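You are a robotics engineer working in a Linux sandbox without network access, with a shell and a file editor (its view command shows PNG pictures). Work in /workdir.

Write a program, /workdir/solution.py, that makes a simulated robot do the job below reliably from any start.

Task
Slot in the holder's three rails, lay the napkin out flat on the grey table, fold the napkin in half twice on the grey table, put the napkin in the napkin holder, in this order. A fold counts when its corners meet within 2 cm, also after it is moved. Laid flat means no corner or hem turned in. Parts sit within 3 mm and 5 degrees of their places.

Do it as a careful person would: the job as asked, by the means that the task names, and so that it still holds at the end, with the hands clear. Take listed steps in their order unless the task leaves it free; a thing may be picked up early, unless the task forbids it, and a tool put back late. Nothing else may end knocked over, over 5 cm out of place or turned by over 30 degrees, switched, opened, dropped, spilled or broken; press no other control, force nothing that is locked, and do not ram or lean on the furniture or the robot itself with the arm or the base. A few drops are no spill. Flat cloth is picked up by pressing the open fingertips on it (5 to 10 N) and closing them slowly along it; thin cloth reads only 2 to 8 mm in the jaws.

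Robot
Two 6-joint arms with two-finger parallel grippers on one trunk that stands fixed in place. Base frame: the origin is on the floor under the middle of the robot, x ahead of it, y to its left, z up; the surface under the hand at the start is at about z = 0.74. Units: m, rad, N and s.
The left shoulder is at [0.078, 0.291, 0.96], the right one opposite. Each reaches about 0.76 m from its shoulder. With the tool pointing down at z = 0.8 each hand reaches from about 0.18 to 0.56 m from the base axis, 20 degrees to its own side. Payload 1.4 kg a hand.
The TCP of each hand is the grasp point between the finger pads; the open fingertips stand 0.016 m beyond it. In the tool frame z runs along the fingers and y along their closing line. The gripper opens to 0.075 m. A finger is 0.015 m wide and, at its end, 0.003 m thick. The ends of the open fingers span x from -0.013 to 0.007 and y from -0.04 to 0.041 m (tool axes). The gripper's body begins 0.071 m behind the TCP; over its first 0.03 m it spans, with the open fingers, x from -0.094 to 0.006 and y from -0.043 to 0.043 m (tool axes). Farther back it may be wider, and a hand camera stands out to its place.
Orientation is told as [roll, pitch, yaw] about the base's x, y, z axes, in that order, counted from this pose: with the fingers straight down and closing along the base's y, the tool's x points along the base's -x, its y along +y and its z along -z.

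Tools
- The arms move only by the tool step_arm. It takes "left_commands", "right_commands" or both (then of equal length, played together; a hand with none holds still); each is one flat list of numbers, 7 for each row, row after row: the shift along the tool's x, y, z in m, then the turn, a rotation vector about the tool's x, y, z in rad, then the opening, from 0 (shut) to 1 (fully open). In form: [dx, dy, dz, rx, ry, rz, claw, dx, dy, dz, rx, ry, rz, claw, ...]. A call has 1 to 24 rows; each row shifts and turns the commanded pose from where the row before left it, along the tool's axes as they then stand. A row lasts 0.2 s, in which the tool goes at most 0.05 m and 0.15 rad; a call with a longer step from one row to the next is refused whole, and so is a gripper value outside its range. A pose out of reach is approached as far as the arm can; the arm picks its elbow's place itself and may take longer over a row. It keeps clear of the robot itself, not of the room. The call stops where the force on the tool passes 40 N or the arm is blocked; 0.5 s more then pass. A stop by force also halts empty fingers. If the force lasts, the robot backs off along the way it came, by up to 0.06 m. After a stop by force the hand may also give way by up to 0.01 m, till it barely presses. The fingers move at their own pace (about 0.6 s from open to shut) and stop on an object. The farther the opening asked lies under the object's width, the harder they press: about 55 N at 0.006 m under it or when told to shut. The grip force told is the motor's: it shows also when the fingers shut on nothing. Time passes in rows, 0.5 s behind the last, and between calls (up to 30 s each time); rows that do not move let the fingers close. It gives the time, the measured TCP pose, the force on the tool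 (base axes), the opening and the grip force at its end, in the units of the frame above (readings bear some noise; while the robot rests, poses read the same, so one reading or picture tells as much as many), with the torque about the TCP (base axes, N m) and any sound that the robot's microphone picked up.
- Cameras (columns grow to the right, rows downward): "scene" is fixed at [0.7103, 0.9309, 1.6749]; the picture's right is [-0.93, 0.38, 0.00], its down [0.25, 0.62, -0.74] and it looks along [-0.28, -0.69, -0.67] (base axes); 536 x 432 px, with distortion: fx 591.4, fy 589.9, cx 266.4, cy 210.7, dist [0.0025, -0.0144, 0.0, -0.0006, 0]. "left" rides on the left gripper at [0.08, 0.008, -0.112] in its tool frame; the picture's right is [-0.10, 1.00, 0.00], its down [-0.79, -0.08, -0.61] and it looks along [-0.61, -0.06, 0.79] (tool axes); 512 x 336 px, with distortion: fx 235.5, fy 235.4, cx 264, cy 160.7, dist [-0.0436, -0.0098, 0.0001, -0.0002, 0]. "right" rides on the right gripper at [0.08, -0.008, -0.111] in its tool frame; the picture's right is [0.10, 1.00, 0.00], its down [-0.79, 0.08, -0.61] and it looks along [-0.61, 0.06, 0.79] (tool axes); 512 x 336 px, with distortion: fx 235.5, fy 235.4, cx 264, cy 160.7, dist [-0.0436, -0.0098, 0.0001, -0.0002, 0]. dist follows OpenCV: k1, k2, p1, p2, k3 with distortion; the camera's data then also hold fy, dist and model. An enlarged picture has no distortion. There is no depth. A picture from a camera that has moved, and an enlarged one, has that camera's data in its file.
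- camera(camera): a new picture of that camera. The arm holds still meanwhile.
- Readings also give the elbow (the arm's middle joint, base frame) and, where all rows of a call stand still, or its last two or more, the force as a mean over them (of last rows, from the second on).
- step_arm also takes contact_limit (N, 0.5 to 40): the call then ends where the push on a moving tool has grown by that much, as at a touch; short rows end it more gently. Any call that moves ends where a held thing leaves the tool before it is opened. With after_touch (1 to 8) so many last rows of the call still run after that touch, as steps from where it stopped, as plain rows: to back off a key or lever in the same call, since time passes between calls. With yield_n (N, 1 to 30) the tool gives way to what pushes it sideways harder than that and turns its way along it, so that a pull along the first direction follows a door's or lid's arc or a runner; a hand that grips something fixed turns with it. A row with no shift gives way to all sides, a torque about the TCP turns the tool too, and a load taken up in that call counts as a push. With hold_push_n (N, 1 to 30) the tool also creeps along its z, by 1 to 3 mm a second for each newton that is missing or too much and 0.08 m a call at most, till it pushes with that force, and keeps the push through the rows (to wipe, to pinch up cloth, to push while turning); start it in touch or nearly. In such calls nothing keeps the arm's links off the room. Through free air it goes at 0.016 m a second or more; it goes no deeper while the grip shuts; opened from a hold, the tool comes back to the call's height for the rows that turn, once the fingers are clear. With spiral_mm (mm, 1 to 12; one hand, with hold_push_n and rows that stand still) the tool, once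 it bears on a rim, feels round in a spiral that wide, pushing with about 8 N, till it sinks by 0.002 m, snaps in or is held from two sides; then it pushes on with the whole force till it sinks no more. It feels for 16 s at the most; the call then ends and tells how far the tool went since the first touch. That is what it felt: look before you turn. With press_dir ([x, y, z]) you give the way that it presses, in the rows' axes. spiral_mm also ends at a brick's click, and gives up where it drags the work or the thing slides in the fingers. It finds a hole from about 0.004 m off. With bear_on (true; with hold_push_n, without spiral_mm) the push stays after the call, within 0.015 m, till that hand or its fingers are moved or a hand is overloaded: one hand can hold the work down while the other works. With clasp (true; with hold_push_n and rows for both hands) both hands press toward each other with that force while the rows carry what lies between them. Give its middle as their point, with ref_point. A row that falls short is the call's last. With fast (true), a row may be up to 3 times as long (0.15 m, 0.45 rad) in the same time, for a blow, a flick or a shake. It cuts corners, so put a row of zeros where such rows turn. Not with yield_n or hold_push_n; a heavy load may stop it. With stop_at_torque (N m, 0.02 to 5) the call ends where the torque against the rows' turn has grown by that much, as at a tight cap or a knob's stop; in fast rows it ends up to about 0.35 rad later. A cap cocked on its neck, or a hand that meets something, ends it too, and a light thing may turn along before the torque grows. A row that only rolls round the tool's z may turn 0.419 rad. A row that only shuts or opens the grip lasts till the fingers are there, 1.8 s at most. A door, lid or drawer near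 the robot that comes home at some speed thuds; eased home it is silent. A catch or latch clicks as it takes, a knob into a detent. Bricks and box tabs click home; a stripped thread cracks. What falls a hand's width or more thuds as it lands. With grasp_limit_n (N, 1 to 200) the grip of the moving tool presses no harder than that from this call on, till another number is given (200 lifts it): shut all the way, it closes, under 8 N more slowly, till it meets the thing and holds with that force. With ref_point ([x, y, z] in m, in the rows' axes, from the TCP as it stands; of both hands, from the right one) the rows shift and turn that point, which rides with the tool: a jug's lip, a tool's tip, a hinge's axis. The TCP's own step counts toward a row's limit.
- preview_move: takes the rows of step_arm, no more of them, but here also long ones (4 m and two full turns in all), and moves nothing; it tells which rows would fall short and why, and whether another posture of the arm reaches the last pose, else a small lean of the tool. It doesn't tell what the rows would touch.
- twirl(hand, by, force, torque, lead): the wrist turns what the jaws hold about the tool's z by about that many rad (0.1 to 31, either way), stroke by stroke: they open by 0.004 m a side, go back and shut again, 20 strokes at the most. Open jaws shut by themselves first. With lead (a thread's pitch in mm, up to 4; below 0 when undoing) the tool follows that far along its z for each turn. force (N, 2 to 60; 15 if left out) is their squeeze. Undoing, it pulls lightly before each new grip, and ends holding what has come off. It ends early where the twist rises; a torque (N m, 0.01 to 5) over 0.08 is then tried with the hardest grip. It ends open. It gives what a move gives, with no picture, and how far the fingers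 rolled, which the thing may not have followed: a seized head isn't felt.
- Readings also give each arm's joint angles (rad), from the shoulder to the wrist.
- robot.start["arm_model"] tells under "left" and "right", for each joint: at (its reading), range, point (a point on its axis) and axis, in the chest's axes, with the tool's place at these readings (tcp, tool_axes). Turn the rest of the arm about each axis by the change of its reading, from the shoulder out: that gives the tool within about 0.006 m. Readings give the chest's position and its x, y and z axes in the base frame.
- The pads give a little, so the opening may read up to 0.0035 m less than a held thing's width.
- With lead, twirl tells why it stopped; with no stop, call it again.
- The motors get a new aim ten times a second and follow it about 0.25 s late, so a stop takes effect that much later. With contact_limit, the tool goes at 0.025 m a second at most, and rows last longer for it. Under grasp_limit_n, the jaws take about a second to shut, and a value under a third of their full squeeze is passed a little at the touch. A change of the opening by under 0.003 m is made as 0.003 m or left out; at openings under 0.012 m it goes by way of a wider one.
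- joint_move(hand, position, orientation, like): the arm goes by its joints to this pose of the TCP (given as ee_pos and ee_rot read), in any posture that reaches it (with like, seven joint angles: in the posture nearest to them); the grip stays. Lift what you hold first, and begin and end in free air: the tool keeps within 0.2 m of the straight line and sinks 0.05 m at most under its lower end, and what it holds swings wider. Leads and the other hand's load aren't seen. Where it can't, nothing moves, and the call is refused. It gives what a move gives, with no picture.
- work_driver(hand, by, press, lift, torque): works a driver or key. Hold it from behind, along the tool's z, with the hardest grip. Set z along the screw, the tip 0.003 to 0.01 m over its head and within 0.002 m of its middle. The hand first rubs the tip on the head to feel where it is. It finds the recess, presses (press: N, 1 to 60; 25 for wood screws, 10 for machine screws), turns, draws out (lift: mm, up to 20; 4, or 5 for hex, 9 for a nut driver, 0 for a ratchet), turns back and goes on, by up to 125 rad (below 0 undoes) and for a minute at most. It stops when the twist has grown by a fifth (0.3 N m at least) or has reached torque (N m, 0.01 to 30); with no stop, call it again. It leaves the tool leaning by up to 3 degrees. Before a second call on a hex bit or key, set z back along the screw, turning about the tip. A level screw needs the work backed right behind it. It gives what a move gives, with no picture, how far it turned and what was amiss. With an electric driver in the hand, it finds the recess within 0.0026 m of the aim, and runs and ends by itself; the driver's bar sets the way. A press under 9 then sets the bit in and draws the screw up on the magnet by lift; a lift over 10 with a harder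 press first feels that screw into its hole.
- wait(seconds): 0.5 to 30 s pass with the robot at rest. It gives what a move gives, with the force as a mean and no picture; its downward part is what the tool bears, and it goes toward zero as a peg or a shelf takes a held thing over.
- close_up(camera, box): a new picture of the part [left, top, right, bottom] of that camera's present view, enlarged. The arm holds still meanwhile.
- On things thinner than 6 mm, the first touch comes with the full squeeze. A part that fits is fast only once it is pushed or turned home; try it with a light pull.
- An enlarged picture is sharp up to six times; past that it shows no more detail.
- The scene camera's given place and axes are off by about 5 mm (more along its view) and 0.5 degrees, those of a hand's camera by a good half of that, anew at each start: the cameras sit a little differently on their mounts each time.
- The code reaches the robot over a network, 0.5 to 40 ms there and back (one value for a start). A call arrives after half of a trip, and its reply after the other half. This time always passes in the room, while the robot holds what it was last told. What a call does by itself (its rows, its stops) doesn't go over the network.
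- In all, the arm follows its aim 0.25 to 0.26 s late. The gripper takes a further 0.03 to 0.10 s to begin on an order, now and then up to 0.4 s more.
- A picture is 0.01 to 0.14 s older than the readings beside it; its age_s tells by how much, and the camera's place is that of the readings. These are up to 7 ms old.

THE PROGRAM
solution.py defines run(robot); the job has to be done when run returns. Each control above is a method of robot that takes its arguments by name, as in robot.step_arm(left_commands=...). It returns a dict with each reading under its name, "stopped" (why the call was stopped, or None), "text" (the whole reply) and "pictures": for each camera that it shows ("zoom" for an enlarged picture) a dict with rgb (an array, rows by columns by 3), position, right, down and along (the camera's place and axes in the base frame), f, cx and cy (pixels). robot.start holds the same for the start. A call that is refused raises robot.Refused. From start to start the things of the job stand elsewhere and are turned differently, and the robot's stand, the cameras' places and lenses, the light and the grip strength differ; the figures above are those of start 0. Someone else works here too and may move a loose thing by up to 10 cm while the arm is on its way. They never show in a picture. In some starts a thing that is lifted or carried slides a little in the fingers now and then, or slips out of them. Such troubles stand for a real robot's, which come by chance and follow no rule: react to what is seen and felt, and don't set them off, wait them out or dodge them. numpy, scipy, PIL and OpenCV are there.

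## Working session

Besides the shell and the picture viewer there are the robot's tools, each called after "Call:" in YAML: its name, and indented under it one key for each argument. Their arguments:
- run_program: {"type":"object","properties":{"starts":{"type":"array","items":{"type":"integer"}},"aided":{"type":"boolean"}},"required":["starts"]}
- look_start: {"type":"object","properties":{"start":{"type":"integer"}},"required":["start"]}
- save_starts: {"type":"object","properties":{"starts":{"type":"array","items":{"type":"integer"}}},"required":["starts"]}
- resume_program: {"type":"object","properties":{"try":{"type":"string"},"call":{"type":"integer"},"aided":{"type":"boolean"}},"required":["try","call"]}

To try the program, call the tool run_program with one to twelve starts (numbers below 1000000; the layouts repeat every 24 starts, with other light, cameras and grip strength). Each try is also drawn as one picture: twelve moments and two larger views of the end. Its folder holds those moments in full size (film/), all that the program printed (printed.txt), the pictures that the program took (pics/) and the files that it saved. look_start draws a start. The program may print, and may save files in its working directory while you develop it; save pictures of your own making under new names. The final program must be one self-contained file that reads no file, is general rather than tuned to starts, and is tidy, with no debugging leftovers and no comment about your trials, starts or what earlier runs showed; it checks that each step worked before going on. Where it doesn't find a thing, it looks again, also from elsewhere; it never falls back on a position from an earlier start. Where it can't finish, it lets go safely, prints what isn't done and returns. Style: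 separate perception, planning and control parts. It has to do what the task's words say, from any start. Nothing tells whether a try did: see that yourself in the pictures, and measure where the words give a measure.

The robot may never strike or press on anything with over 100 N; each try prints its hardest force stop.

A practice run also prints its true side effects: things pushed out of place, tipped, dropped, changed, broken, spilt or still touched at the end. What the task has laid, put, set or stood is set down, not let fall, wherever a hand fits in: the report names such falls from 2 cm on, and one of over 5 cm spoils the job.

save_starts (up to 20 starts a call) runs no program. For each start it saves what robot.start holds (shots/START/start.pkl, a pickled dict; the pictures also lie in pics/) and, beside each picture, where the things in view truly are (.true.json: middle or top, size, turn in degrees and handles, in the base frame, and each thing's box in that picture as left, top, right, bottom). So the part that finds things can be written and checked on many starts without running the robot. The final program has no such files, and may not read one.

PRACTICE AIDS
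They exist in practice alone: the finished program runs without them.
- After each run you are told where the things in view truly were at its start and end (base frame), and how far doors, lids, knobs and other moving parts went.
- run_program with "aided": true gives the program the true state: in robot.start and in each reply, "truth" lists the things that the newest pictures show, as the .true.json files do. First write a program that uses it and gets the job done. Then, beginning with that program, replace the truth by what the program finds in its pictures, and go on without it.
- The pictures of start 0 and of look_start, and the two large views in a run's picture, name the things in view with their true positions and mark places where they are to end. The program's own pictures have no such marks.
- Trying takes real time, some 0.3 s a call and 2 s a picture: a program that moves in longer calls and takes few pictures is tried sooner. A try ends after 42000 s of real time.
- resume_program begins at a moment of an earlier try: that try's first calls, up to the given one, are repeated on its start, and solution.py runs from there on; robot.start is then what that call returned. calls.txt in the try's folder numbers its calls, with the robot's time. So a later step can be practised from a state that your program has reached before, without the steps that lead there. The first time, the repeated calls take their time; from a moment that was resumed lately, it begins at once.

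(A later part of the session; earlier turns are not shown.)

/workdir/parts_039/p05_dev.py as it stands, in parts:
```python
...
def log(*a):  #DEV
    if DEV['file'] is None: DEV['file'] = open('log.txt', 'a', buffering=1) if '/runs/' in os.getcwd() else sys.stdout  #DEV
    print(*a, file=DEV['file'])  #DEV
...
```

Call:
run_program:
  starts: [25,58,62,1002,1038,67,72,50,79,45,92,40]
  aided: true

```text
start 25: the program ran to its end; ended at 1060 s after 753 calls; force stops 0; side effects: none; picture: runs/043_start25/film.png
truly, at the start (base frame, m): rhinestone rail middle [0.287, 0.23, 0.752], turned -85.0 degrees; rhinestone rail middle [0.336, 0.361, 0.752], turned -96.0 degrees; rhinestone rail middle [0.384, 0.341, 0.752], turned -88.0 degrees; napkin middle [0.424, -0.054, 0.756], its own corners [[0.466, -0.03, 0.741], [0.476, -0.049, 0.758], [0.451, -0.188, 0.741], [0.314, -0.009, 0.741]], 33% lying open; grey table top [0.595, 0.03, 0.74], turned -90.0 degrees; napkin holder top [0.54, 0.305, 0.748], turned -90.0 degrees; napkin holder middle [0.54, 0.305, 0.766], turned -90.0 degrees; little drawer middle [0.344, 0.555, 0.755], turned -90.0 degrees; little drawer middle [0.499, 0.515, 0.755], turned -90.0 degrees
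truly, at the end (base frame, m): rhinestone rail middle [0.539, 0.19, 0.76], turned 0.0 degrees; rhinestone rail middle [0.538, 0.42, 0.76], turned -180.0 degrees; rhinestone rail middle [0.654, 0.306, 0.76], turned 90.0 degrees; napkin middle [0.405, -0.04, 0.743], its own corners [[0.246, 0.123, 0.741], [0.511, 0.118, 0.744], [0.501, -0.21, 0.741], [0.266, -0.165, 0.752]], 81% lying open; grey table top [0.595, 0.03, 0.74], turned -90.0 degrees; napkin holder top [0.539, 0.305, 0.748], turned -90.0 degrees; napkin holder middle [0.539, 0.305, 0.766], turned -90.0 degrees; red tape gun middle [0.449, -0.476, 0.769], turned 10.0 degrees; little drawer middle [0.499, 0.515, 0.755], turned -90.0 degrees
truly, parts that move: brown carton left bottom flap turns from 90 (shut) to 0 (open) degrees: 0 at the start, 0 to 0 on the way, 0 at the end; brown carton left wall turns from 90 (shut) to 0 (open) degrees: 2 at the start, 2 to 2 on the way, 2 at the end; brown carton left top flap turns from 90 (shut) to 0 (open) degrees: 0 at the start, 0 to 0 on the way, 0 at the end; brown carton front bottom flap turns from 90 (shut) to 0 (open) degrees: 0 at the start, 0 to 0 on the way, 0 at the end

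start 58: the program ran to its end; ended at 201 s after 134 calls; force stops 0; side effects: none; picture: runs/043_start58/film.png
truly, at the start (base frame, m): rhinestone rail middle [0.191, 0.121, 0.752], turned -86.0 degrees; rhinestone rail middle [0.231, 0.157, 0.752], turned -89.0 degrees; rhinestone rail middle [0.271, 0.048, 0.752], turned -91.0 degrees; napkin middle [0.432, -0.236, 0.757], its own corners [[0.458, -0.187, 0.741], [0.526, -0.209, 0.751], [0.45, -0.307, 0.751], [0.31, -0.251, 0.741]], 33% lying open; grey table top [0.495, -0.12, 0.74], turned -90.0 degrees; napkin holder top [0.44, 0.155, 0.748], turned -90.0 degrees; napkin holder middle [0.44, 0.155, 0.766], turned -90.0 degrees; little drawer middle [0.399, 0.365, 0.755], turned -90.0 degrees; little drawer middle [0.244, 0.405, 0.755], turned -90.0 degrees
truly, at the end (base frame, m): rhinestone rail middle [0.156, 0.133, 0.746], turned -72.0 degrees; rhinestone rail middle [0.439, 0.271, 0.76], turned 0.0 degrees; rhinestone rail middle [0.555, 0.156, 0.76], turned -90.0 degrees; napkin middle [0.432, -0.236, 0.757], its own corners [[0.458, -0.187, 0.741], [0.526, -0.209, 0.751], [0.45, -0.307, 0.751], [0.31, -0.251, 0.741]], 33% lying open; grey table top [0.495, -0.12, 0.74], turned -90.0 degrees; napkin holder top [0.44, 0.155, 0.748], turned -90.0 degrees; little drawer middle [0.244, 0.405, 0.755], turned -90.0 degrees; little drawer middle [0.399, 0.365, 0.755], turned -90.0 degrees; little drawer middle [0.244, 0.53, 0.755], turned -90.0 degrees; chest top middle [0.405, 0.508, 0.755], turned -90.0 degrees; red tape gun middle [0.349, -0.626, 0.769], turned 10.0 degrees; napkin holder middle [0.44, 0.155, 0.766], turned -90.0 degrees; chest base middle [0.395,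 0.68, 0.812], turned -90.0 degrees; chest leaflet middle [0.649, 0.537, 0.873], turned -89.0 degrees; grooved post middle [0.325, 0.805, 0.807], turned -90.0 degrees; pearl cap middle [0.255, 0.78, 0.753], turned -90.0 degrees
truly, parts that move: brown carton left wall turns from 90 (shut) to 0 (open) degrees: 2 at the start, 2 to 2 on the way, 2 at the end

start 62: the program ran to its end; ended at 840 s after 611 calls; force stops 0; side effects: none; picture: runs/043_start62/film.png
truly, at the start (base frame, m): rhinestone rail middle [0.247, 0.337, 0.752], turned -85.0 degrees; rhinestone rail middle [0.286, 0.304, 0.752], turned -91.0 degrees; rhinestone rail middle [0.329, 0.334, 0.752], turned -96.0 degrees; napkin middle [0.494, -0.053, 0.756], its own corners [[0.527, -0.009, 0.741], [0.588, -0.065, 0.741], [0.495, -0.142, 0.743], [0.367, -0.024, 0.741]], 32% lying open; grey table top [0.545, 0.03, 0.74], turned -90.0 degrees; napkin holder top [0.49, 0.305, 0.748], turned -90.0 degrees; napkin holder middle [0.49, 0.305, 0.766], turned -90.0 degrees; little drawer middle [0.449, 0.515, 0.755], turned -90.0 degrees; little drawer middle [0.294, 0.555, 0.755], turned -90.0 degrees
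truly, at the end (base frame, m): rhinestone rail middle [0.489, 0.191, 0.76], turned -180.0 degrees; rhinestone rail middle [0.489, 0.421, 0.76], turned -180.0 degrees; rhinestone rail middle [0.605, 0.307, 0.76], turned 90.0 degrees; napkin middle [0.411, -0.035, 0.746], its own corners [[0.57, 0.053, 0.741], [0.395, -0.135, 0.744], [0.263, -0.13, 0.743], [0.359, 0.07, 0.74]], 59% lying open; grey table top [0.545, 0.03, 0.74], turned -90.0 degrees; napkin holder top [0.49, 0.306, 0.748], turned -90.0 degrees; napkin holder middle [0.49, 0.306, 0.766], turned -90.0 degrees; red tape gun middle [0.399, -0.476, 0.769], turned 10.0 degrees; little drawer middle [0.449, 0.515, 0.755], turned -90.0 degrees
truly, parts that move: brown carton left top flap turns from 90 (shut) to 0 (open) degrees: 0 at the start, 0 to 0 on the way, 0 at the end; brown carton left bottom flap turns from 90 (shut) to 0 (open) degrees: 0 at the start, 0 to 0 on the way, 0 at the end; brown carton left wall turns from 90 (shut) to 0 (open) degrees: 2 at the start, 2 to 2 on the way, 2 at the end; brown carton front bottom flap turns from 90 (shut) to 0 (open) degrees: 0 at the start, 0 to 0 on the way, 0 at the end

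start 1002: the program ran to its end; ended at 921 s after 641 calls; force stops 0; side effects: none; picture: runs/043_start1002/film.png
truly, at the start (base frame, m): rhinestone rail middle [0.264, 0.147, 0.752], turned 85.0 degrees; rhinestone rail middle [0.327, 0.24, 0.752], turned 79.0 degrees; rhinestone rail middle [0.381, 0.214, 0.752], turned -87.0 degrees; napkin middle [0.459, -0.144, 0.755], its own corners [[0.508, -0.11, 0.741], [0.546, -0.179, 0.751], [0.445, -0.303, 0.741], [0.383, -0.04, 0.741]], 37% lying open; grey table top [0.595, -0.07, 0.74], turned -90.0 degrees; napkin holder top [0.54, 0.205, 0.748], turned -90.0 degrees; napkin holder middle [0.54, 0.205, 0.766], turned -90.0 degrees; little drawer middle [0.344, 0.455, 0.755], turned -90.0 degrees; little drawer middle [0.499, 0.415, 0.755], turned -90.0 degrees; little drawer middle [0.344, 0.58, 0.755], turned -90.0 degrees; chest top middle [0.505, 0.558, 0.755], turned -90.0 degrees
truly, at the end (base frame, m): rhinestone rail middle [0.539, 0.092, 0.76], turned -180.0 degrees; rhinestone rail middle [0.537, 0.321, 0.76], turned -180.0 degrees; rhinestone rail middle [0.654, 0.207, 0.76], turned -90.0 degrees; napkin middle [0.404, -0.131, 0.742], its own corners [[0.533, 0.034, 0.741], [0.528, -0.3, 0.744], [0.297, -0.296, 0.741], [0.271, 0.022, 0.741]], 82% lying open; grey table top [0.595, -0.07, 0.74], turned -90.0 degrees; napkin holder top [0.539, 0.206, 0.748], turned -90.0 degrees; napkin holder middle [0.539, 0.206, 0.766], turned -90.0 degrees; red tape gun middle [0.449, -0.576, 0.769], turned 10.0 degrees; little drawer middle [0.499, 0.415, 0.755], turned -90.0 degrees; little drawer middle [0.344, 0.455, 0.755], turned -90.0 degrees
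truly, parts that move: brown carton left wall turns from 90 (shut) to 0 (open) degrees: 2 at the start, 2 to 2 on the way, 2 at the end; brown carton left bottom flap turns from 90 (shut) to 0 (open) degrees: 0 at the start, 0 to 0 on the way, 0 at the end; brown carton front bottom flap turns from 90 (shut) to 0 (open) degrees: 0 at the start, 0 to 0 on the way, 0 at the end

start 1038: the program ran to its end; ended at 605 s after 425 calls; force stops 0; side effects: none; picture: runs/043_start1038/film.png
truly, at the start (base frame, m): rhinestone rail middle [0.229, 0.191, 0.752], turned 97.0 degrees; rhinestone rail middle [0.286, 0.133, 0.752], turned -93.0 degrees; rhinestone rail middle [0.339, 0.021, 0.752], turned -90.0 degrees; napkin middle [0.435, -0.24, 0.757], its own corners [[0.47, -0.215, 0.741], [0.519, -0.275, 0.741], [0.443, -0.365, 0.741], [0.34, -0.149, 0.742]], 32% lying open; grey table top [0.545, -0.17, 0.74], turned -90.0 degrees; napkin holder top [0.49, 0.105, 0.748], turned -90.0 degrees; napkin holder middle [0.49, 0.105, 0.766], turned -90.0 degrees; little drawer middle [0.294, 0.355, 0.755], turned -90.0 degrees; little drawer middle [0.449, 0.315, 0.755], turned -90.0 degrees
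truly, at the end (base frame, m): rhinestone rail middle [0.49, -0.009, 0.76], turned -180.0 degrees; rhinestone rail middle [0.488, 0.221, 0.76], turned 0.0 degrees; rhinestone rail middle [0.605, 0.107, 0.76], turned -90.0 degrees; napkin middle [0.312, 0.387, 0.766], its own corners [[0.415, 0.387, 0.751], [0.455, 0.255, 0.741], [0.293, 0.343, 0.759], [0.246, 0.448, 0.744]], 50% lying open; grey table top [0.545, -0.17, 0.74], turned -90.0 degrees; napkin holder top [0.489, 0.106, 0.748], turned -90.0 degrees; napkin holder middle [0.489, 0.106, 0.766], turned -90.0 degrees; red tape gun middle [0.399, -0.676, 0.769], turned 10.0 degrees; little drawer middle [0.449, 0.315, 0.755], turned -90.0 degrees

start 67: the program ran to its end; ended at 973 s after 635 calls; force stops 0; side effects: none; picture: runs/043_start67/film.png
truly, at the start (base frame, m): rhinestone rail middle [0.218, 0.221, 0.752], turned -90.0 degrees; rhinestone rail middle [0.263, 0.183, 0.752], turned -82.0 degrees; rhinestone rail middle [0.334, 0.199, 0.752], turned -92.0 degrees; napkin middle [0.451, -0.138, 0.757], its own corners [[0.485, -0.12, 0.741], [0.543, -0.17, 0.75], [0.474, -0.262, 0.741], [0.365, -0.045, 0.741]], 33% lying open; grey table top [0.545, -0.07, 0.74], turned -90.0 degrees; napkin holder top [0.49, 0.205, 0.748], turned -90.0 degrees; napkin holder middle [0.49, 0.205, 0.766], turned -90.0 degrees; little drawer middle [0.449, 0.415, 0.755], turned -90.0 degrees; little drawer middle [0.294, 0.455, 0.755], turned -90.0 degrees; chest top middle [0.455, 0.558, 0.755], turned -90.0 degrees; little drawer middle [0.294, 0.58, 0.755], turned -90.0 degrees
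truly, at the end (base frame, m): rhinestone rail middle [0.49, 0.091, 0.76], turned 0.0 degrees; rhinestone rail middle [0.488, 0.321, 0.76], turned 0.0 degrees; rhinestone rail middle [0.605, 0.207, 0.76], turned -90.0 degrees; napkin middle [0.405, -0.113, 0.743], its own corners [[0.52, 0.064, 0.741], [0.542, -0.272, 0.741], [0.243, -0.279, 0.741], [0.287, 0.041, 0.741]], 84% lying open; grey table top [0.545, -0.07, 0.74], turned -90.0 degrees; napkin holder top [0.49, 0.205, 0.748], turned -90.0 degrees; napkin holder middle [0.49, 0.205, 0.766], turned -90.0 degrees; red tape gun middle [0.399, -0.576, 0.769], turned 10.0 degrees; little drawer middle [0.449, 0.415, 0.755], turned -90.0 degrees; little drawer middle [0.294, 0.455, 0.755], turned -90.0 degrees
truly, parts that move: brown carton left bottom flap turns from 90 (shut) to 0 (open) degrees: 0 at the start, 0 to 0 on the way, 0 at the end; brown carton left wall turns from 90 (shut) to 0 (open) degrees: 2 at the start, 2 to 2 on the way, 2 at the end; brown carton front bottom flap turns from 90 (shut) to 0 (open) degrees: 0 at the start, 0 to 0 on the way, 0 at the end; brown carton left top flap turns from 90 (shut) to 0 (open) degrees: 0 at the start, 0 to 0 on the way, 0 at the end

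start 72: the program ran to its end; ended at 864 s after 638 calls; force stops 0; side effects: none; picture: runs/043_start72/film.png
truly, at the start (base frame, m): rhinestone rail middle [0.286, 0.281, 0.752], turned -99.0 degrees; rhinestone rail middle [0.338, 0.253, 0.752], turned 87.0 degrees; rhinestone rail middle [0.372, 0.257, 0.752], turned -89.0 degrees; napkin middle [0.458, -0.135, 0.755], its own corners [[0.472, -0.083, 0.741], [0.554, -0.101, 0.756], [0.523, -0.224, 0.741], [0.333, -0.131, 0.741]], 37% lying open; grey table top [0.595, -0.02, 0.74], turned -90.0 degrees; napkin holder top [0.54, 0.255, 0.748], turned -90.0 degrees; napkin holder middle [0.54, 0.255, 0.766], turned -90.0 degrees; little drawer middle [0.344, 0.505, 0.755], turned -90.0 degrees; little drawer middle [0.499, 0.465, 0.755], turned -90.0 degrees
truly, at the end (base frame, m): rhinestone rail middle [0.539, 0.141, 0.76], turned 180.0 degrees; rhinestone rail middle [0.538, 0.37, 0.76], turned -180.0 degrees; rhinestone rail middle [0.655, 0.256, 0.76], turned -90.0 degrees; napkin middle [0.51, -0.076, 0.742], its own corners [[0.356, 0.093, 0.741], [0.355, -0.239, 0.741], [0.586, -0.246, 0.741], [0.595, 0.088, 0.741]], 81% lying open; napkin holder middle [0.54, 0.255, 0.766], turned -90.0 degrees; little drawer middle [0.499, 0.465, 0.755], turned -90.0 degrees
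truly, parts that move: brown carton left top flap turns from 90 (shut) to 0 (open) degrees: 0 at the start, 0 to 0 on the way, 0 at the end; brown carton left bottom flap turns from 90 (shut) to 0 (open) degrees: 0 at the start, 0 to 0 on the way, 0 at the end; brown carton front bottom flap turns from 90 (shut) to 0 (open) degrees: 0 at the start, 0 to 0 on the way, 0 at the end; brown carton left wall turns from 90 (shut) to 0 (open) degrees: 2 at the start, 2 to 2 on the way, 2 at the end

start 50: the program ran to its end; ended at 920 s after 659 calls; force stops 0; side effects: none; picture: runs/043_start50/film.png
truly, at the start (base frame, m): rhinestone rail middle [0.294, 0.263, 0.752], turned -86.0 degrees; rhinestone rail middle [0.34, 0.225, 0.752], turned -86.0 degrees; rhinestone rail middle [0.379, 0.228, 0.752], turned -91.0 degrees; napkin middle [0.462, -0.142, 0.756], its own corners [[0.494, -0.1, 0.741], [0.538, -0.132, 0.757], [0.489, -0.286, 0.741], [0.357, -0.078, 0.741]], 32% lying open; grey table top [0.595, -0.07, 0.74], turned -90.0 degrees; napkin holder top [0.54, 0.205, 0.748], turned -90.0 degrees; little drawer middle [0.344, 0.58, 0.755], turned -90.0 degrees; little drawer middle [0.344, 0.455, 0.755], turned -90.0 degrees; chest top middle [0.505, 0.558, 0.755], turned -90.0 degrees; little drawer middle [0.499, 0.415, 0.755], turned -90.0 degrees; chest base middle [0.495, 0.73, 0.812], turned -90.0 degrees; pearl cap middle [0.305, 0.83, 0.753], turned -90.0 degrees; pearl cap middle [0.355, 0.83, 0.753], turned -90.0 degrees; grooved post middle [0.425, 0.855, 0.807], turned -90.0 degrees; pearl cap middle [0.305, 0.88, 0.753], turned -90.0 degrees; pearl cap middle [0.355, 0.88, 0.753], turned -90.0 degrees
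truly, at the end (base frame, m): rhinestone rail middle [0.538, 0.092, 0.76], turned 0.0 degrees; rhinestone rail middle [0.537, 0.321, 0.76], turned 0.0 degrees; rhinestone rail middle [0.654, 0.207, 0.76], turned -90.0 degrees; napkin middle [0.516, -0.126, 0.741], its own corners [[0.565, 0.04, 0.741], [0.564, -0.294, 0.741], [0.361, -0.289, 0.741], [0.431, 0.008, 0.741]], 79% lying open; grey table top [0.595, -0.07, 0.74], turned -90.0 degrees; napkin holder top [0.538, 0.206, 0.748], turned -90.0 degrees; napkin holder middle [0.538, 0.206, 0.766], turned -90.0 degrees; red tape gun middle [0.449, -0.576, 0.769], turned 10.0 degrees; little drawer middle [0.499, 0.415, 0.755], turned -90.0 degrees
truly, parts that move: brown carton left bottom flap turns from 90 (shut) to 0 (open) degrees: 0 at the start, 0 to 0 on the way, 0 at the end; brown carton left wall turns from 90 (shut) to 0 (open) degrees: 2 at the start, 2 to 2 on the way, 2 at the end; brown carton front bottom flap turns from 90 (shut) to 0 (open) degrees: 0 at the start, 0 to 0 on the way, 0 at the end

start 79: the program ran to its end; ended at 914 s after 633 calls; force stops 0; side effects: none; picture: runs/043_start79/film.png
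truly, at the start (base frame, m): rhinestone rail middle [0.203, 0.166, 0.752], turned -91.0 degrees; rhinestone rail middle [0.236, 0.188, 0.752], turned -92.0 degrees; rhinestone rail middle [0.274, 0.16, 0.752], turned -93.0 degrees; napkin middle [0.356, -0.144, 0.757], its own corners [[0.411, -0.12, 0.741], [0.461, -0.184, 0.754], [0.333, -0.252, 0.746], [0.279, -0.039, 0.741]], 34% lying open; grey table top [0.495, -0.07, 0.74], turned -90.0 degrees; napkin holder top [0.44, 0.205, 0.748], turned -90.0 degrees; napkin holder middle [0.44, 0.205, 0.766], turned -90.0 degrees; little drawer middle [0.399, 0.415, 0.755], turned -90.0 degrees; little drawer middle [0.244, 0.455, 0.755], turned -90.0 degrees
truly, at the end (base frame, m): rhinestone rail middle [0.439, 0.091, 0.76], turned 0.0 degrees; rhinestone rail middle [0.438, 0.321, 0.76], turned 0.0 degrees; rhinestone rail middle [0.555, 0.206, 0.76], turned -90.0 degrees; napkin middle [0.394, -0.133, 0.743], its own corners [[0.511, 0.041, 0.741], [0.518, -0.293, 0.741], [0.324, -0.303, 0.741], [0.292, 0.03, 0.742]], 78% lying open; grey table top [0.495, -0.07, 0.74], turned -90.0 degrees; napkin holder top [0.44, 0.206, 0.748], turned -90.0 degrees; napkin holder middle [0.44, 0.206, 0.766], turned -90.0 degrees; red tape gun middle [0.349, -0.576, 0.769], turned 10.0 degrees; little drawer middle [0.399, 0.415, 0.755], turned -90.0 degrees
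truly, parts that move: brown carton left bottom flap turns from 90 (shut) to 0 (open) degrees: 0 at the start, 0 to 0 on the way, 0 at the end; brown carton left wall turns from 90 (shut) to 0 (open) degrees: 2 at the start, 2 to 2 on the way, 2 at the end; brown carton left top flap turns from 90 (shut) to 0 (open) degrees: 0 at the start, 0 to 0 on the way, 0 at the end

start 45: the program ran to its end; ended at 929 s after 653 calls; force stops 0; side effects: none; picture: runs/043_start45/film.png
truly, at the start (base frame, m): rhinestone rail middle [0.302, 0.084, 0.752], turned 91.0 degrees; rhinestone rail middle [0.333, 0.155, 0.752], turned -90.0 degrees; rhinestone rail middle [0.378, 0.103, 0.752], turned 93.0 degrees; napkin middle [0.406, -0.195, 0.757], its own corners [[0.448, -0.163, 0.741], [0.479, -0.184, 0.766], [0.408, -0.353, 0.741], [0.323, -0.108, 0.741]], 34% lying open; grey table top [0.595, -0.12, 0.74], turned -90.0 degrees; napkin holder top [0.54, 0.155, 0.748], turned -90.0 degrees; napkin holder middle [0.54, 0.155, 0.766], turned -90.0 degrees; little drawer middle [0.344, 0.405, 0.755], turned -90.0 degrees; little drawer middle [0.499, 0.365, 0.755], turned -90.0 degrees; little drawer middle [0.344, 0.53, 0.755], turned -90.0 degrees
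truly, at the end (base frame, m): rhinestone rail middle [0.54, 0.04, 0.76], turned -180.0 degrees; rhinestone rail middle [0.539, 0.271, 0.76], turned 0.0 degrees; rhinestone rail middle [0.655, 0.156, 0.76], turned 90.0 degrees; napkin middle [0.403, -0.177, 0.742], its own corners [[0.548, -0.006, 0.741], [0.573, -0.336, 0.741], [0.249, -0.348, 0.741], [0.296, -0.021, 0.741]], 90% lying open; grey table top [0.595, -0.12, 0.74], turned -90.0 degrees; napkin holder top [0.54, 0.155, 0.748], turned -90.0 degrees; napkin holder middle [0.54, 0.155, 0.766], turned -90.0 degrees; red tape gun middle [0.449, -0.626, 0.769], turned 10.0 degrees; little drawer middle [0.499, 0.365, 0.755], turned -90.0 degrees; little drawer middle [0.344, 0.405, 0.755], turned -90.0 degrees
truly, parts that move: brown carton left wall turns from 90 (shut) to 0 (open) degrees: 2 at the start, 2 to 2 on the way, 2 at the end; brown carton left bottom flap turns from 90 (shut) to 0 (open) degrees: 0 at the start, 0 to 0 on the way, 0 at the end

start 92: the program ran to its end; ended at 947 s after 666 calls; force stops 0; side effects: none; picture: runs/043_start92/film.png
truly, at the start (base frame, m): rhinestone rail middle [0.284, 0.218, 0.752], turned -99.0 degrees; rhinestone rail middle [0.335, 0.21, 0.752], turned -90.0 degrees; rhinestone rail middle [0.379, 0.223, 0.752], turned -84.0 degrees; napkin middle [0.494, -0.183, 0.758], its own corners [[0.523, -0.132, 0.741], [0.594, -0.175, 0.741], [0.49, -0.309, 0.741], [0.362, -0.108, 0.741]], 35% lying open; grey table top [0.595, -0.07, 0.74], turned -90.0 degrees; napkin holder top [0.54, 0.205, 0.748], turned -90.0 degrees; little drawer middle [0.344, 0.58, 0.755], turned -90.0 degrees; little drawer middle [0.344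, 0.455, 0.755], turned -90.0 degrees; chest top middle [0.505, 0.558, 0.755], turned -90.0 degrees; little drawer middle [0.499, 0.415, 0.755], turned -90.0 degrees; chest base middle [0.495, 0.73, 0.812], turned -90.0 degrees; pearl cap middle [0.305, 0.83, 0.753], turned -90.0 degrees; pearl cap middle [0.355, 0.83, 0.753], turned -90.0 degrees; grooved post middle [0.425, 0.855, 0.807], turned -90.0 degrees; pearl cap middle [0.305, 0.88, 0.753], turned -90.0 degrees; pearl cap middle [0.355, 0.88, 0.753], turned -90.0 degrees
truly, at the end (base frame, m): rhinestone rail middle [0.539, 0.091, 0.76], turned 0.0 degrees; rhinestone rail middle [0.539, 0.32, 0.76], turned 0.0 degrees; rhinestone rail middle [0.654, 0.206, 0.76], turned -90.0 degrees; napkin middle [0.417, -0.127, 0.743], its own corners [[0.539, 0.047, 0.741], [0.548, -0.289, 0.741], [0.256, -0.282, 0.741], [0.249, 0.016, 0.741]], 86% lying open; grey table top [0.595, -0.07, 0.74], turned -90.0 degrees; napkin holder top [0.54, 0.205, 0.748], turned -90.0 degrees; napkin holder middle [0.54, 0.205, 0.766], turned -90.0 degrees; red tape gun middle [0.449, -0.576, 0.769], turned 10.0 degrees
truly, parts that move: brown carton left bottom flap turns from 90 (shut) to 0 (open) degrees: 0 at the start, 0 to 0 on the way, 0 at the end; brown carton left wall turns from 90 (shut) to 0 (open) degrees: 2 at the start, 2 to 2 on the way, 2 at the end; brown carton front bottom flap turns from 90 (shut) to 0 (open) degrees: 0 at the start, 0 to 0 on the way, 0 at the end

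start 40: the program ran to its end; ended at 866 s after 612 calls; force stops 0; side effects: none; picture: runs/043_start40/film.png
truly, at the start (base frame, m): rhinestone rail middle [0.233, 0.21, 0.752], turned -84.0 degrees; rhinestone rail middle [0.288, 0.223, 0.752], turned -90.0 degrees; rhinestone rail middle [0.325, 0.177, 0.752], turned -93.0 degrees; napkin middle [0.432, -0.159, 0.753], its own corners [[0.449, -0.101, 0.741], [0.521, -0.107, 0.751], [0.525, -0.273, 0.741], [0.31, -0.131, 0.741]], 36% lying open; grey table top [0.545, -0.07, 0.74], turned -90.0 degrees; napkin holder top [0.49, 0.205, 0.748], turned -90.0 degrees; napkin holder middle [0.49, 0.205, 0.766], turned -90.0 degrees; little drawer middle [0.449, 0.415, 0.755], turned -90.0 degrees; little drawer middle [0.294, 0.455, 0.755], turned -90.0 degrees
truly, at the end (base frame, m): rhinestone rail middle [0.489, 0.091, 0.76], turned 0.0 degrees; rhinestone rail middle [0.487, 0.321, 0.76], turned 1.0 degrees; rhinestone rail middle [0.604, 0.208, 0.76], turned -90.0 degrees; napkin middle [0.493, -0.122, 0.742], its own corners [[0.353, 0.053, 0.741], [0.554, 0.043, 0.741], [0.538, -0.292, 0.741], [0.337, -0.281, 0.741]], 78% lying open; grey table top [0.545, -0.07, 0.74], turned -90.0 degrees; napkin holder top [0.489, 0.206, 0.748], turned -90.0 degrees; napkin holder middle [0.489, 0.206, 0.766], turned -90.0 degrees; red tape gun middle [0.399, -0.576, 0.769], turned 10.0 degrees; little drawer middle [0.449, 0.415, 0.755], turned -90.0 degrees
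truly, parts that move: brown carton left bottom flap turns from 90 (shut) to 0 (open) degrees: 0 at the start, 0 to 0 on the way, 0 at the end; brown carton left wall turns from 90 (shut) to 0 (open) degrees: 2 at the start, 2 to 2 on the way, 2 at the end; brown carton front bottom flap turns from 90 (shut) to 0 (open) degrees: 0 at the start, 0 to 0 on the way, 0 at the end; brown carton left top flap turns from 90 (shut) to 0 (open) degrees: 0 at the start, 0 to 0 on the way, 0 at the end
```

```bash
cd /workdir; cat > st.py <<'EOF'
import sys,glob,re
for d in sorted(glob.glob('runs/'+sys.argv[1])):
    out=[]; real=''
    for l in open(d+'/log.txt'):
        if l.startswith('    t='): real=l.split()[1][5:]
        elif l.startswith('NAPKIN check'): out.append(' >'+re.search(r'open (\S+)',l)[1][1:]+' |')
        elif l.startswith('NAPKIN z-let'): out.append(' let'+re.search(r'open (\S+)',l)[1][1:])
        elif l.startswith('GRIPS'): out.append(' '+l.split()[-1].replace('away','A').replace('toward','T'))
        elif l.startswith(('TOW','SHORT','TAKE','FIX','TIDY')): out.append(' '+l.split()[0])
        elif l.startswith(('FOLD1','FOLD2','PUT','DONE','HALT','FOLD no','ERROR','watchdog')): out.append(' '+re.sub(r'\.? +',' ',l.strip())[:50])
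        elif 'TEXT' in l and 'left the tool' not in l:
            w=' !'+('body' if 'body' in l else 'other' if 'other arm' in l else 'blocked' if 'blocked' in l else 'force' if 'force' in l else 'sound' if 'sound' in l or 'thud' in l else 'joint')
            if out[-1:]!=[w]: out.append(w)
    print(d.split('start')[-1]+':',''.join(out),f'[{real}]')
EOF
python3 st.py '043_*'; python3 zc.py '043_start40,043_start45,043_start79,043_start92,043_start50,043_start25,043_start72,043_start1002' z-check 12 0.0033 1:13 0.21
```

```text
1002:  >.37 | T6 >.87 | A18:0.9 let.76 >.78 | T18 >.87 | A6:0.9 let.91 >.94 | T18 >.81 | A18:0.5 let.86 >.86 | T6 >.79 | A18:0.9b let.82 >.85 | T18 >.82 | A6:0.5 let.87 >.89 | T18 >.82 | A18:0.5 let.84 >.86 | T6 >.91 | A18:0.9 let.83 >.85 | T18 HALT the napkin is not laid out flat [1382]
1038:  >.32 | T18 >.74 | T6 >.81 | A6:0.9b >.87 | T18 >.71 | A18:0.9 let.79 >.84 | T18 >.78 | T18 >.57 | A18:0.9 !other >.73 | T18 >.76 | A18:0.5 let.67 >.39 | HALT the napkin was not found [995]
25:  >.33 | T6 >.45 | A6:0.9b let.97 >.0 | T6 >.87 | A18:0.5 let.76 >.76 | T18 >.78 | A6:0.9b let.79 >.82 | T6 >.79 | A6:0.9b let.8 >.88 | T6 >.86 | A6:0.9 let.81 >.82 | T6 >.77 | A18:0.9 let.71 >.72 | T18 >.78 | A6:0.9 let.89 >.94 | T6 HALT the napkin is not laid out flat [1606]
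40:  >.36 | A18:0.9 >.5 | T6 >.51 | A18:0.9b >.71 | T6 >.77 | A6:0.9 >.75 | T18 >.79 | A6:0.9b let.69 >.75 | T6 >.67 | A18:0.5 let.8 >.79 | T6 >.78 | A18:0.5 let.78 >.8 | T18 >.78 | A18:0.9b let.77 >.78 | T6 >.8 | A18:0.9 let.78 HALT the napkin is not laid out flat [1506]
45:  >.34 | T6 >.8 | A18:0.9 let.77 >.78 | T6 >.78 | A6:0.5 let.82 >.84 | T18 >.81 | A6:0.9 let.84 >.85 | T6 >.83 | A6:0.9b let.79 >.8 | T6 >.85 | A6:0.9 let.84 >.86 | T6 >.88 | A6:0.9 >.81 | T6 >.89 | A18:0.5 >.72 | T6 HALT the napkin is not laid out flat [1496]
50:  >.32 | T18 >.81 | T18 >.8 | A6:0.9b let.95 >.98 | T6 >.89 | A18:0.5 let.83 >.86 | T6 >.85 | A6:0.9 let.75 >.75 | T6 >.86 | A18:0.9b let.75 >.79 | T18 >.74 | A6:0.9b let.83 >.85 | T6 >.81 | A18:0.9b let.8 >.82 | T6 >.79 | A18:0.9 let.78 HALT the napkin is not laid out flat [1499]
58:  !body HALT a rail was not found [226]
62:  >.32 | T6 >.72 | A18:0.9b let.75 >.75 | T18 >.67 | A18:0.9b let.69 >.75 | T6 >.61 | A18:0.5 let.63 >.64 | A6:0.9 let.6 !other >.62 | T18 >.64 | T18 TOW >.35 | T6 >.53 | A6:0.9b >.86 | T18 TOW >.43 | T18 !other TOW >.4 | T18 >.47 | A6:0.9 HALT the napkin is not laid out flat [1483]
67:  >.33 | T6 TOW >.29 | T6 >.84 | A6:0.5 let.82 >.86 | T6 >.84 | A18:0.9b let.84 >.85 | T6 >.84 | A6:0.9 let.85 >.89 | T18 >.79 | A18:0.9b let.84 >.88 | A18:0.9 >.77 | T6 >.85 | A18:0.5 let.87 >.88 | T6 >.84 | A18:0.9b let.82 >.85 | T6 HALT the napkin is not laid out flat [1476]
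72:  >.37 | A6:0.5 >.47 | T18 >.91 | A18:0.5 let.79 >.8 | T6 >.8 | A18:0.9b let.76 >.78 | T18 >.82 | A6:0.5 let.89 >.91 | T6 >.82 | A18:0.9 let.79 >.85 | T6 >.81 | A18:0.9 let.84 >.87 | T6 >.87 | A18:0.5 let.82 >.83 | T18 >.82 | A18:0.5 let.81 HALT the napkin is not laid out flat [1404]
79:  >.34 | T18 >.82 | A18:0.9 let.92 >.94 | T6 >.85 | A6:0.5 let.85 >.87 | T6 >.81 | A6:0.5 let.79 >.81 | T6 >.83 | A18:0.9b let.73 >.76 | T6 >.78 | A18:0.5 let.76 >.81 | T18 >.78 | A18:0.5 let.78 >.78 | T18 >.79 | A6:0.5 let.81 >.84 | T18 HALT the napkin is not laid out flat [1455]
92:  >.35 | T18 !other >.78 | A18:0.9 let.93 >.94 | T18 >.91 | A18:0.9 let.85 >.87 | T6 >.84 | A6:0.5 let.89 >.9 | T18 >.8 | A18:0.9 let.86 >.88 | T18 >.79 | A18:0.9b let.76 >.8 | T6 >.85 | A18:0.9 let.84 >.84 | T18 >.79 | A18:0.5 let.79 >.83 | T6 HALT the napkin is not laid out flat [1458]
96
```

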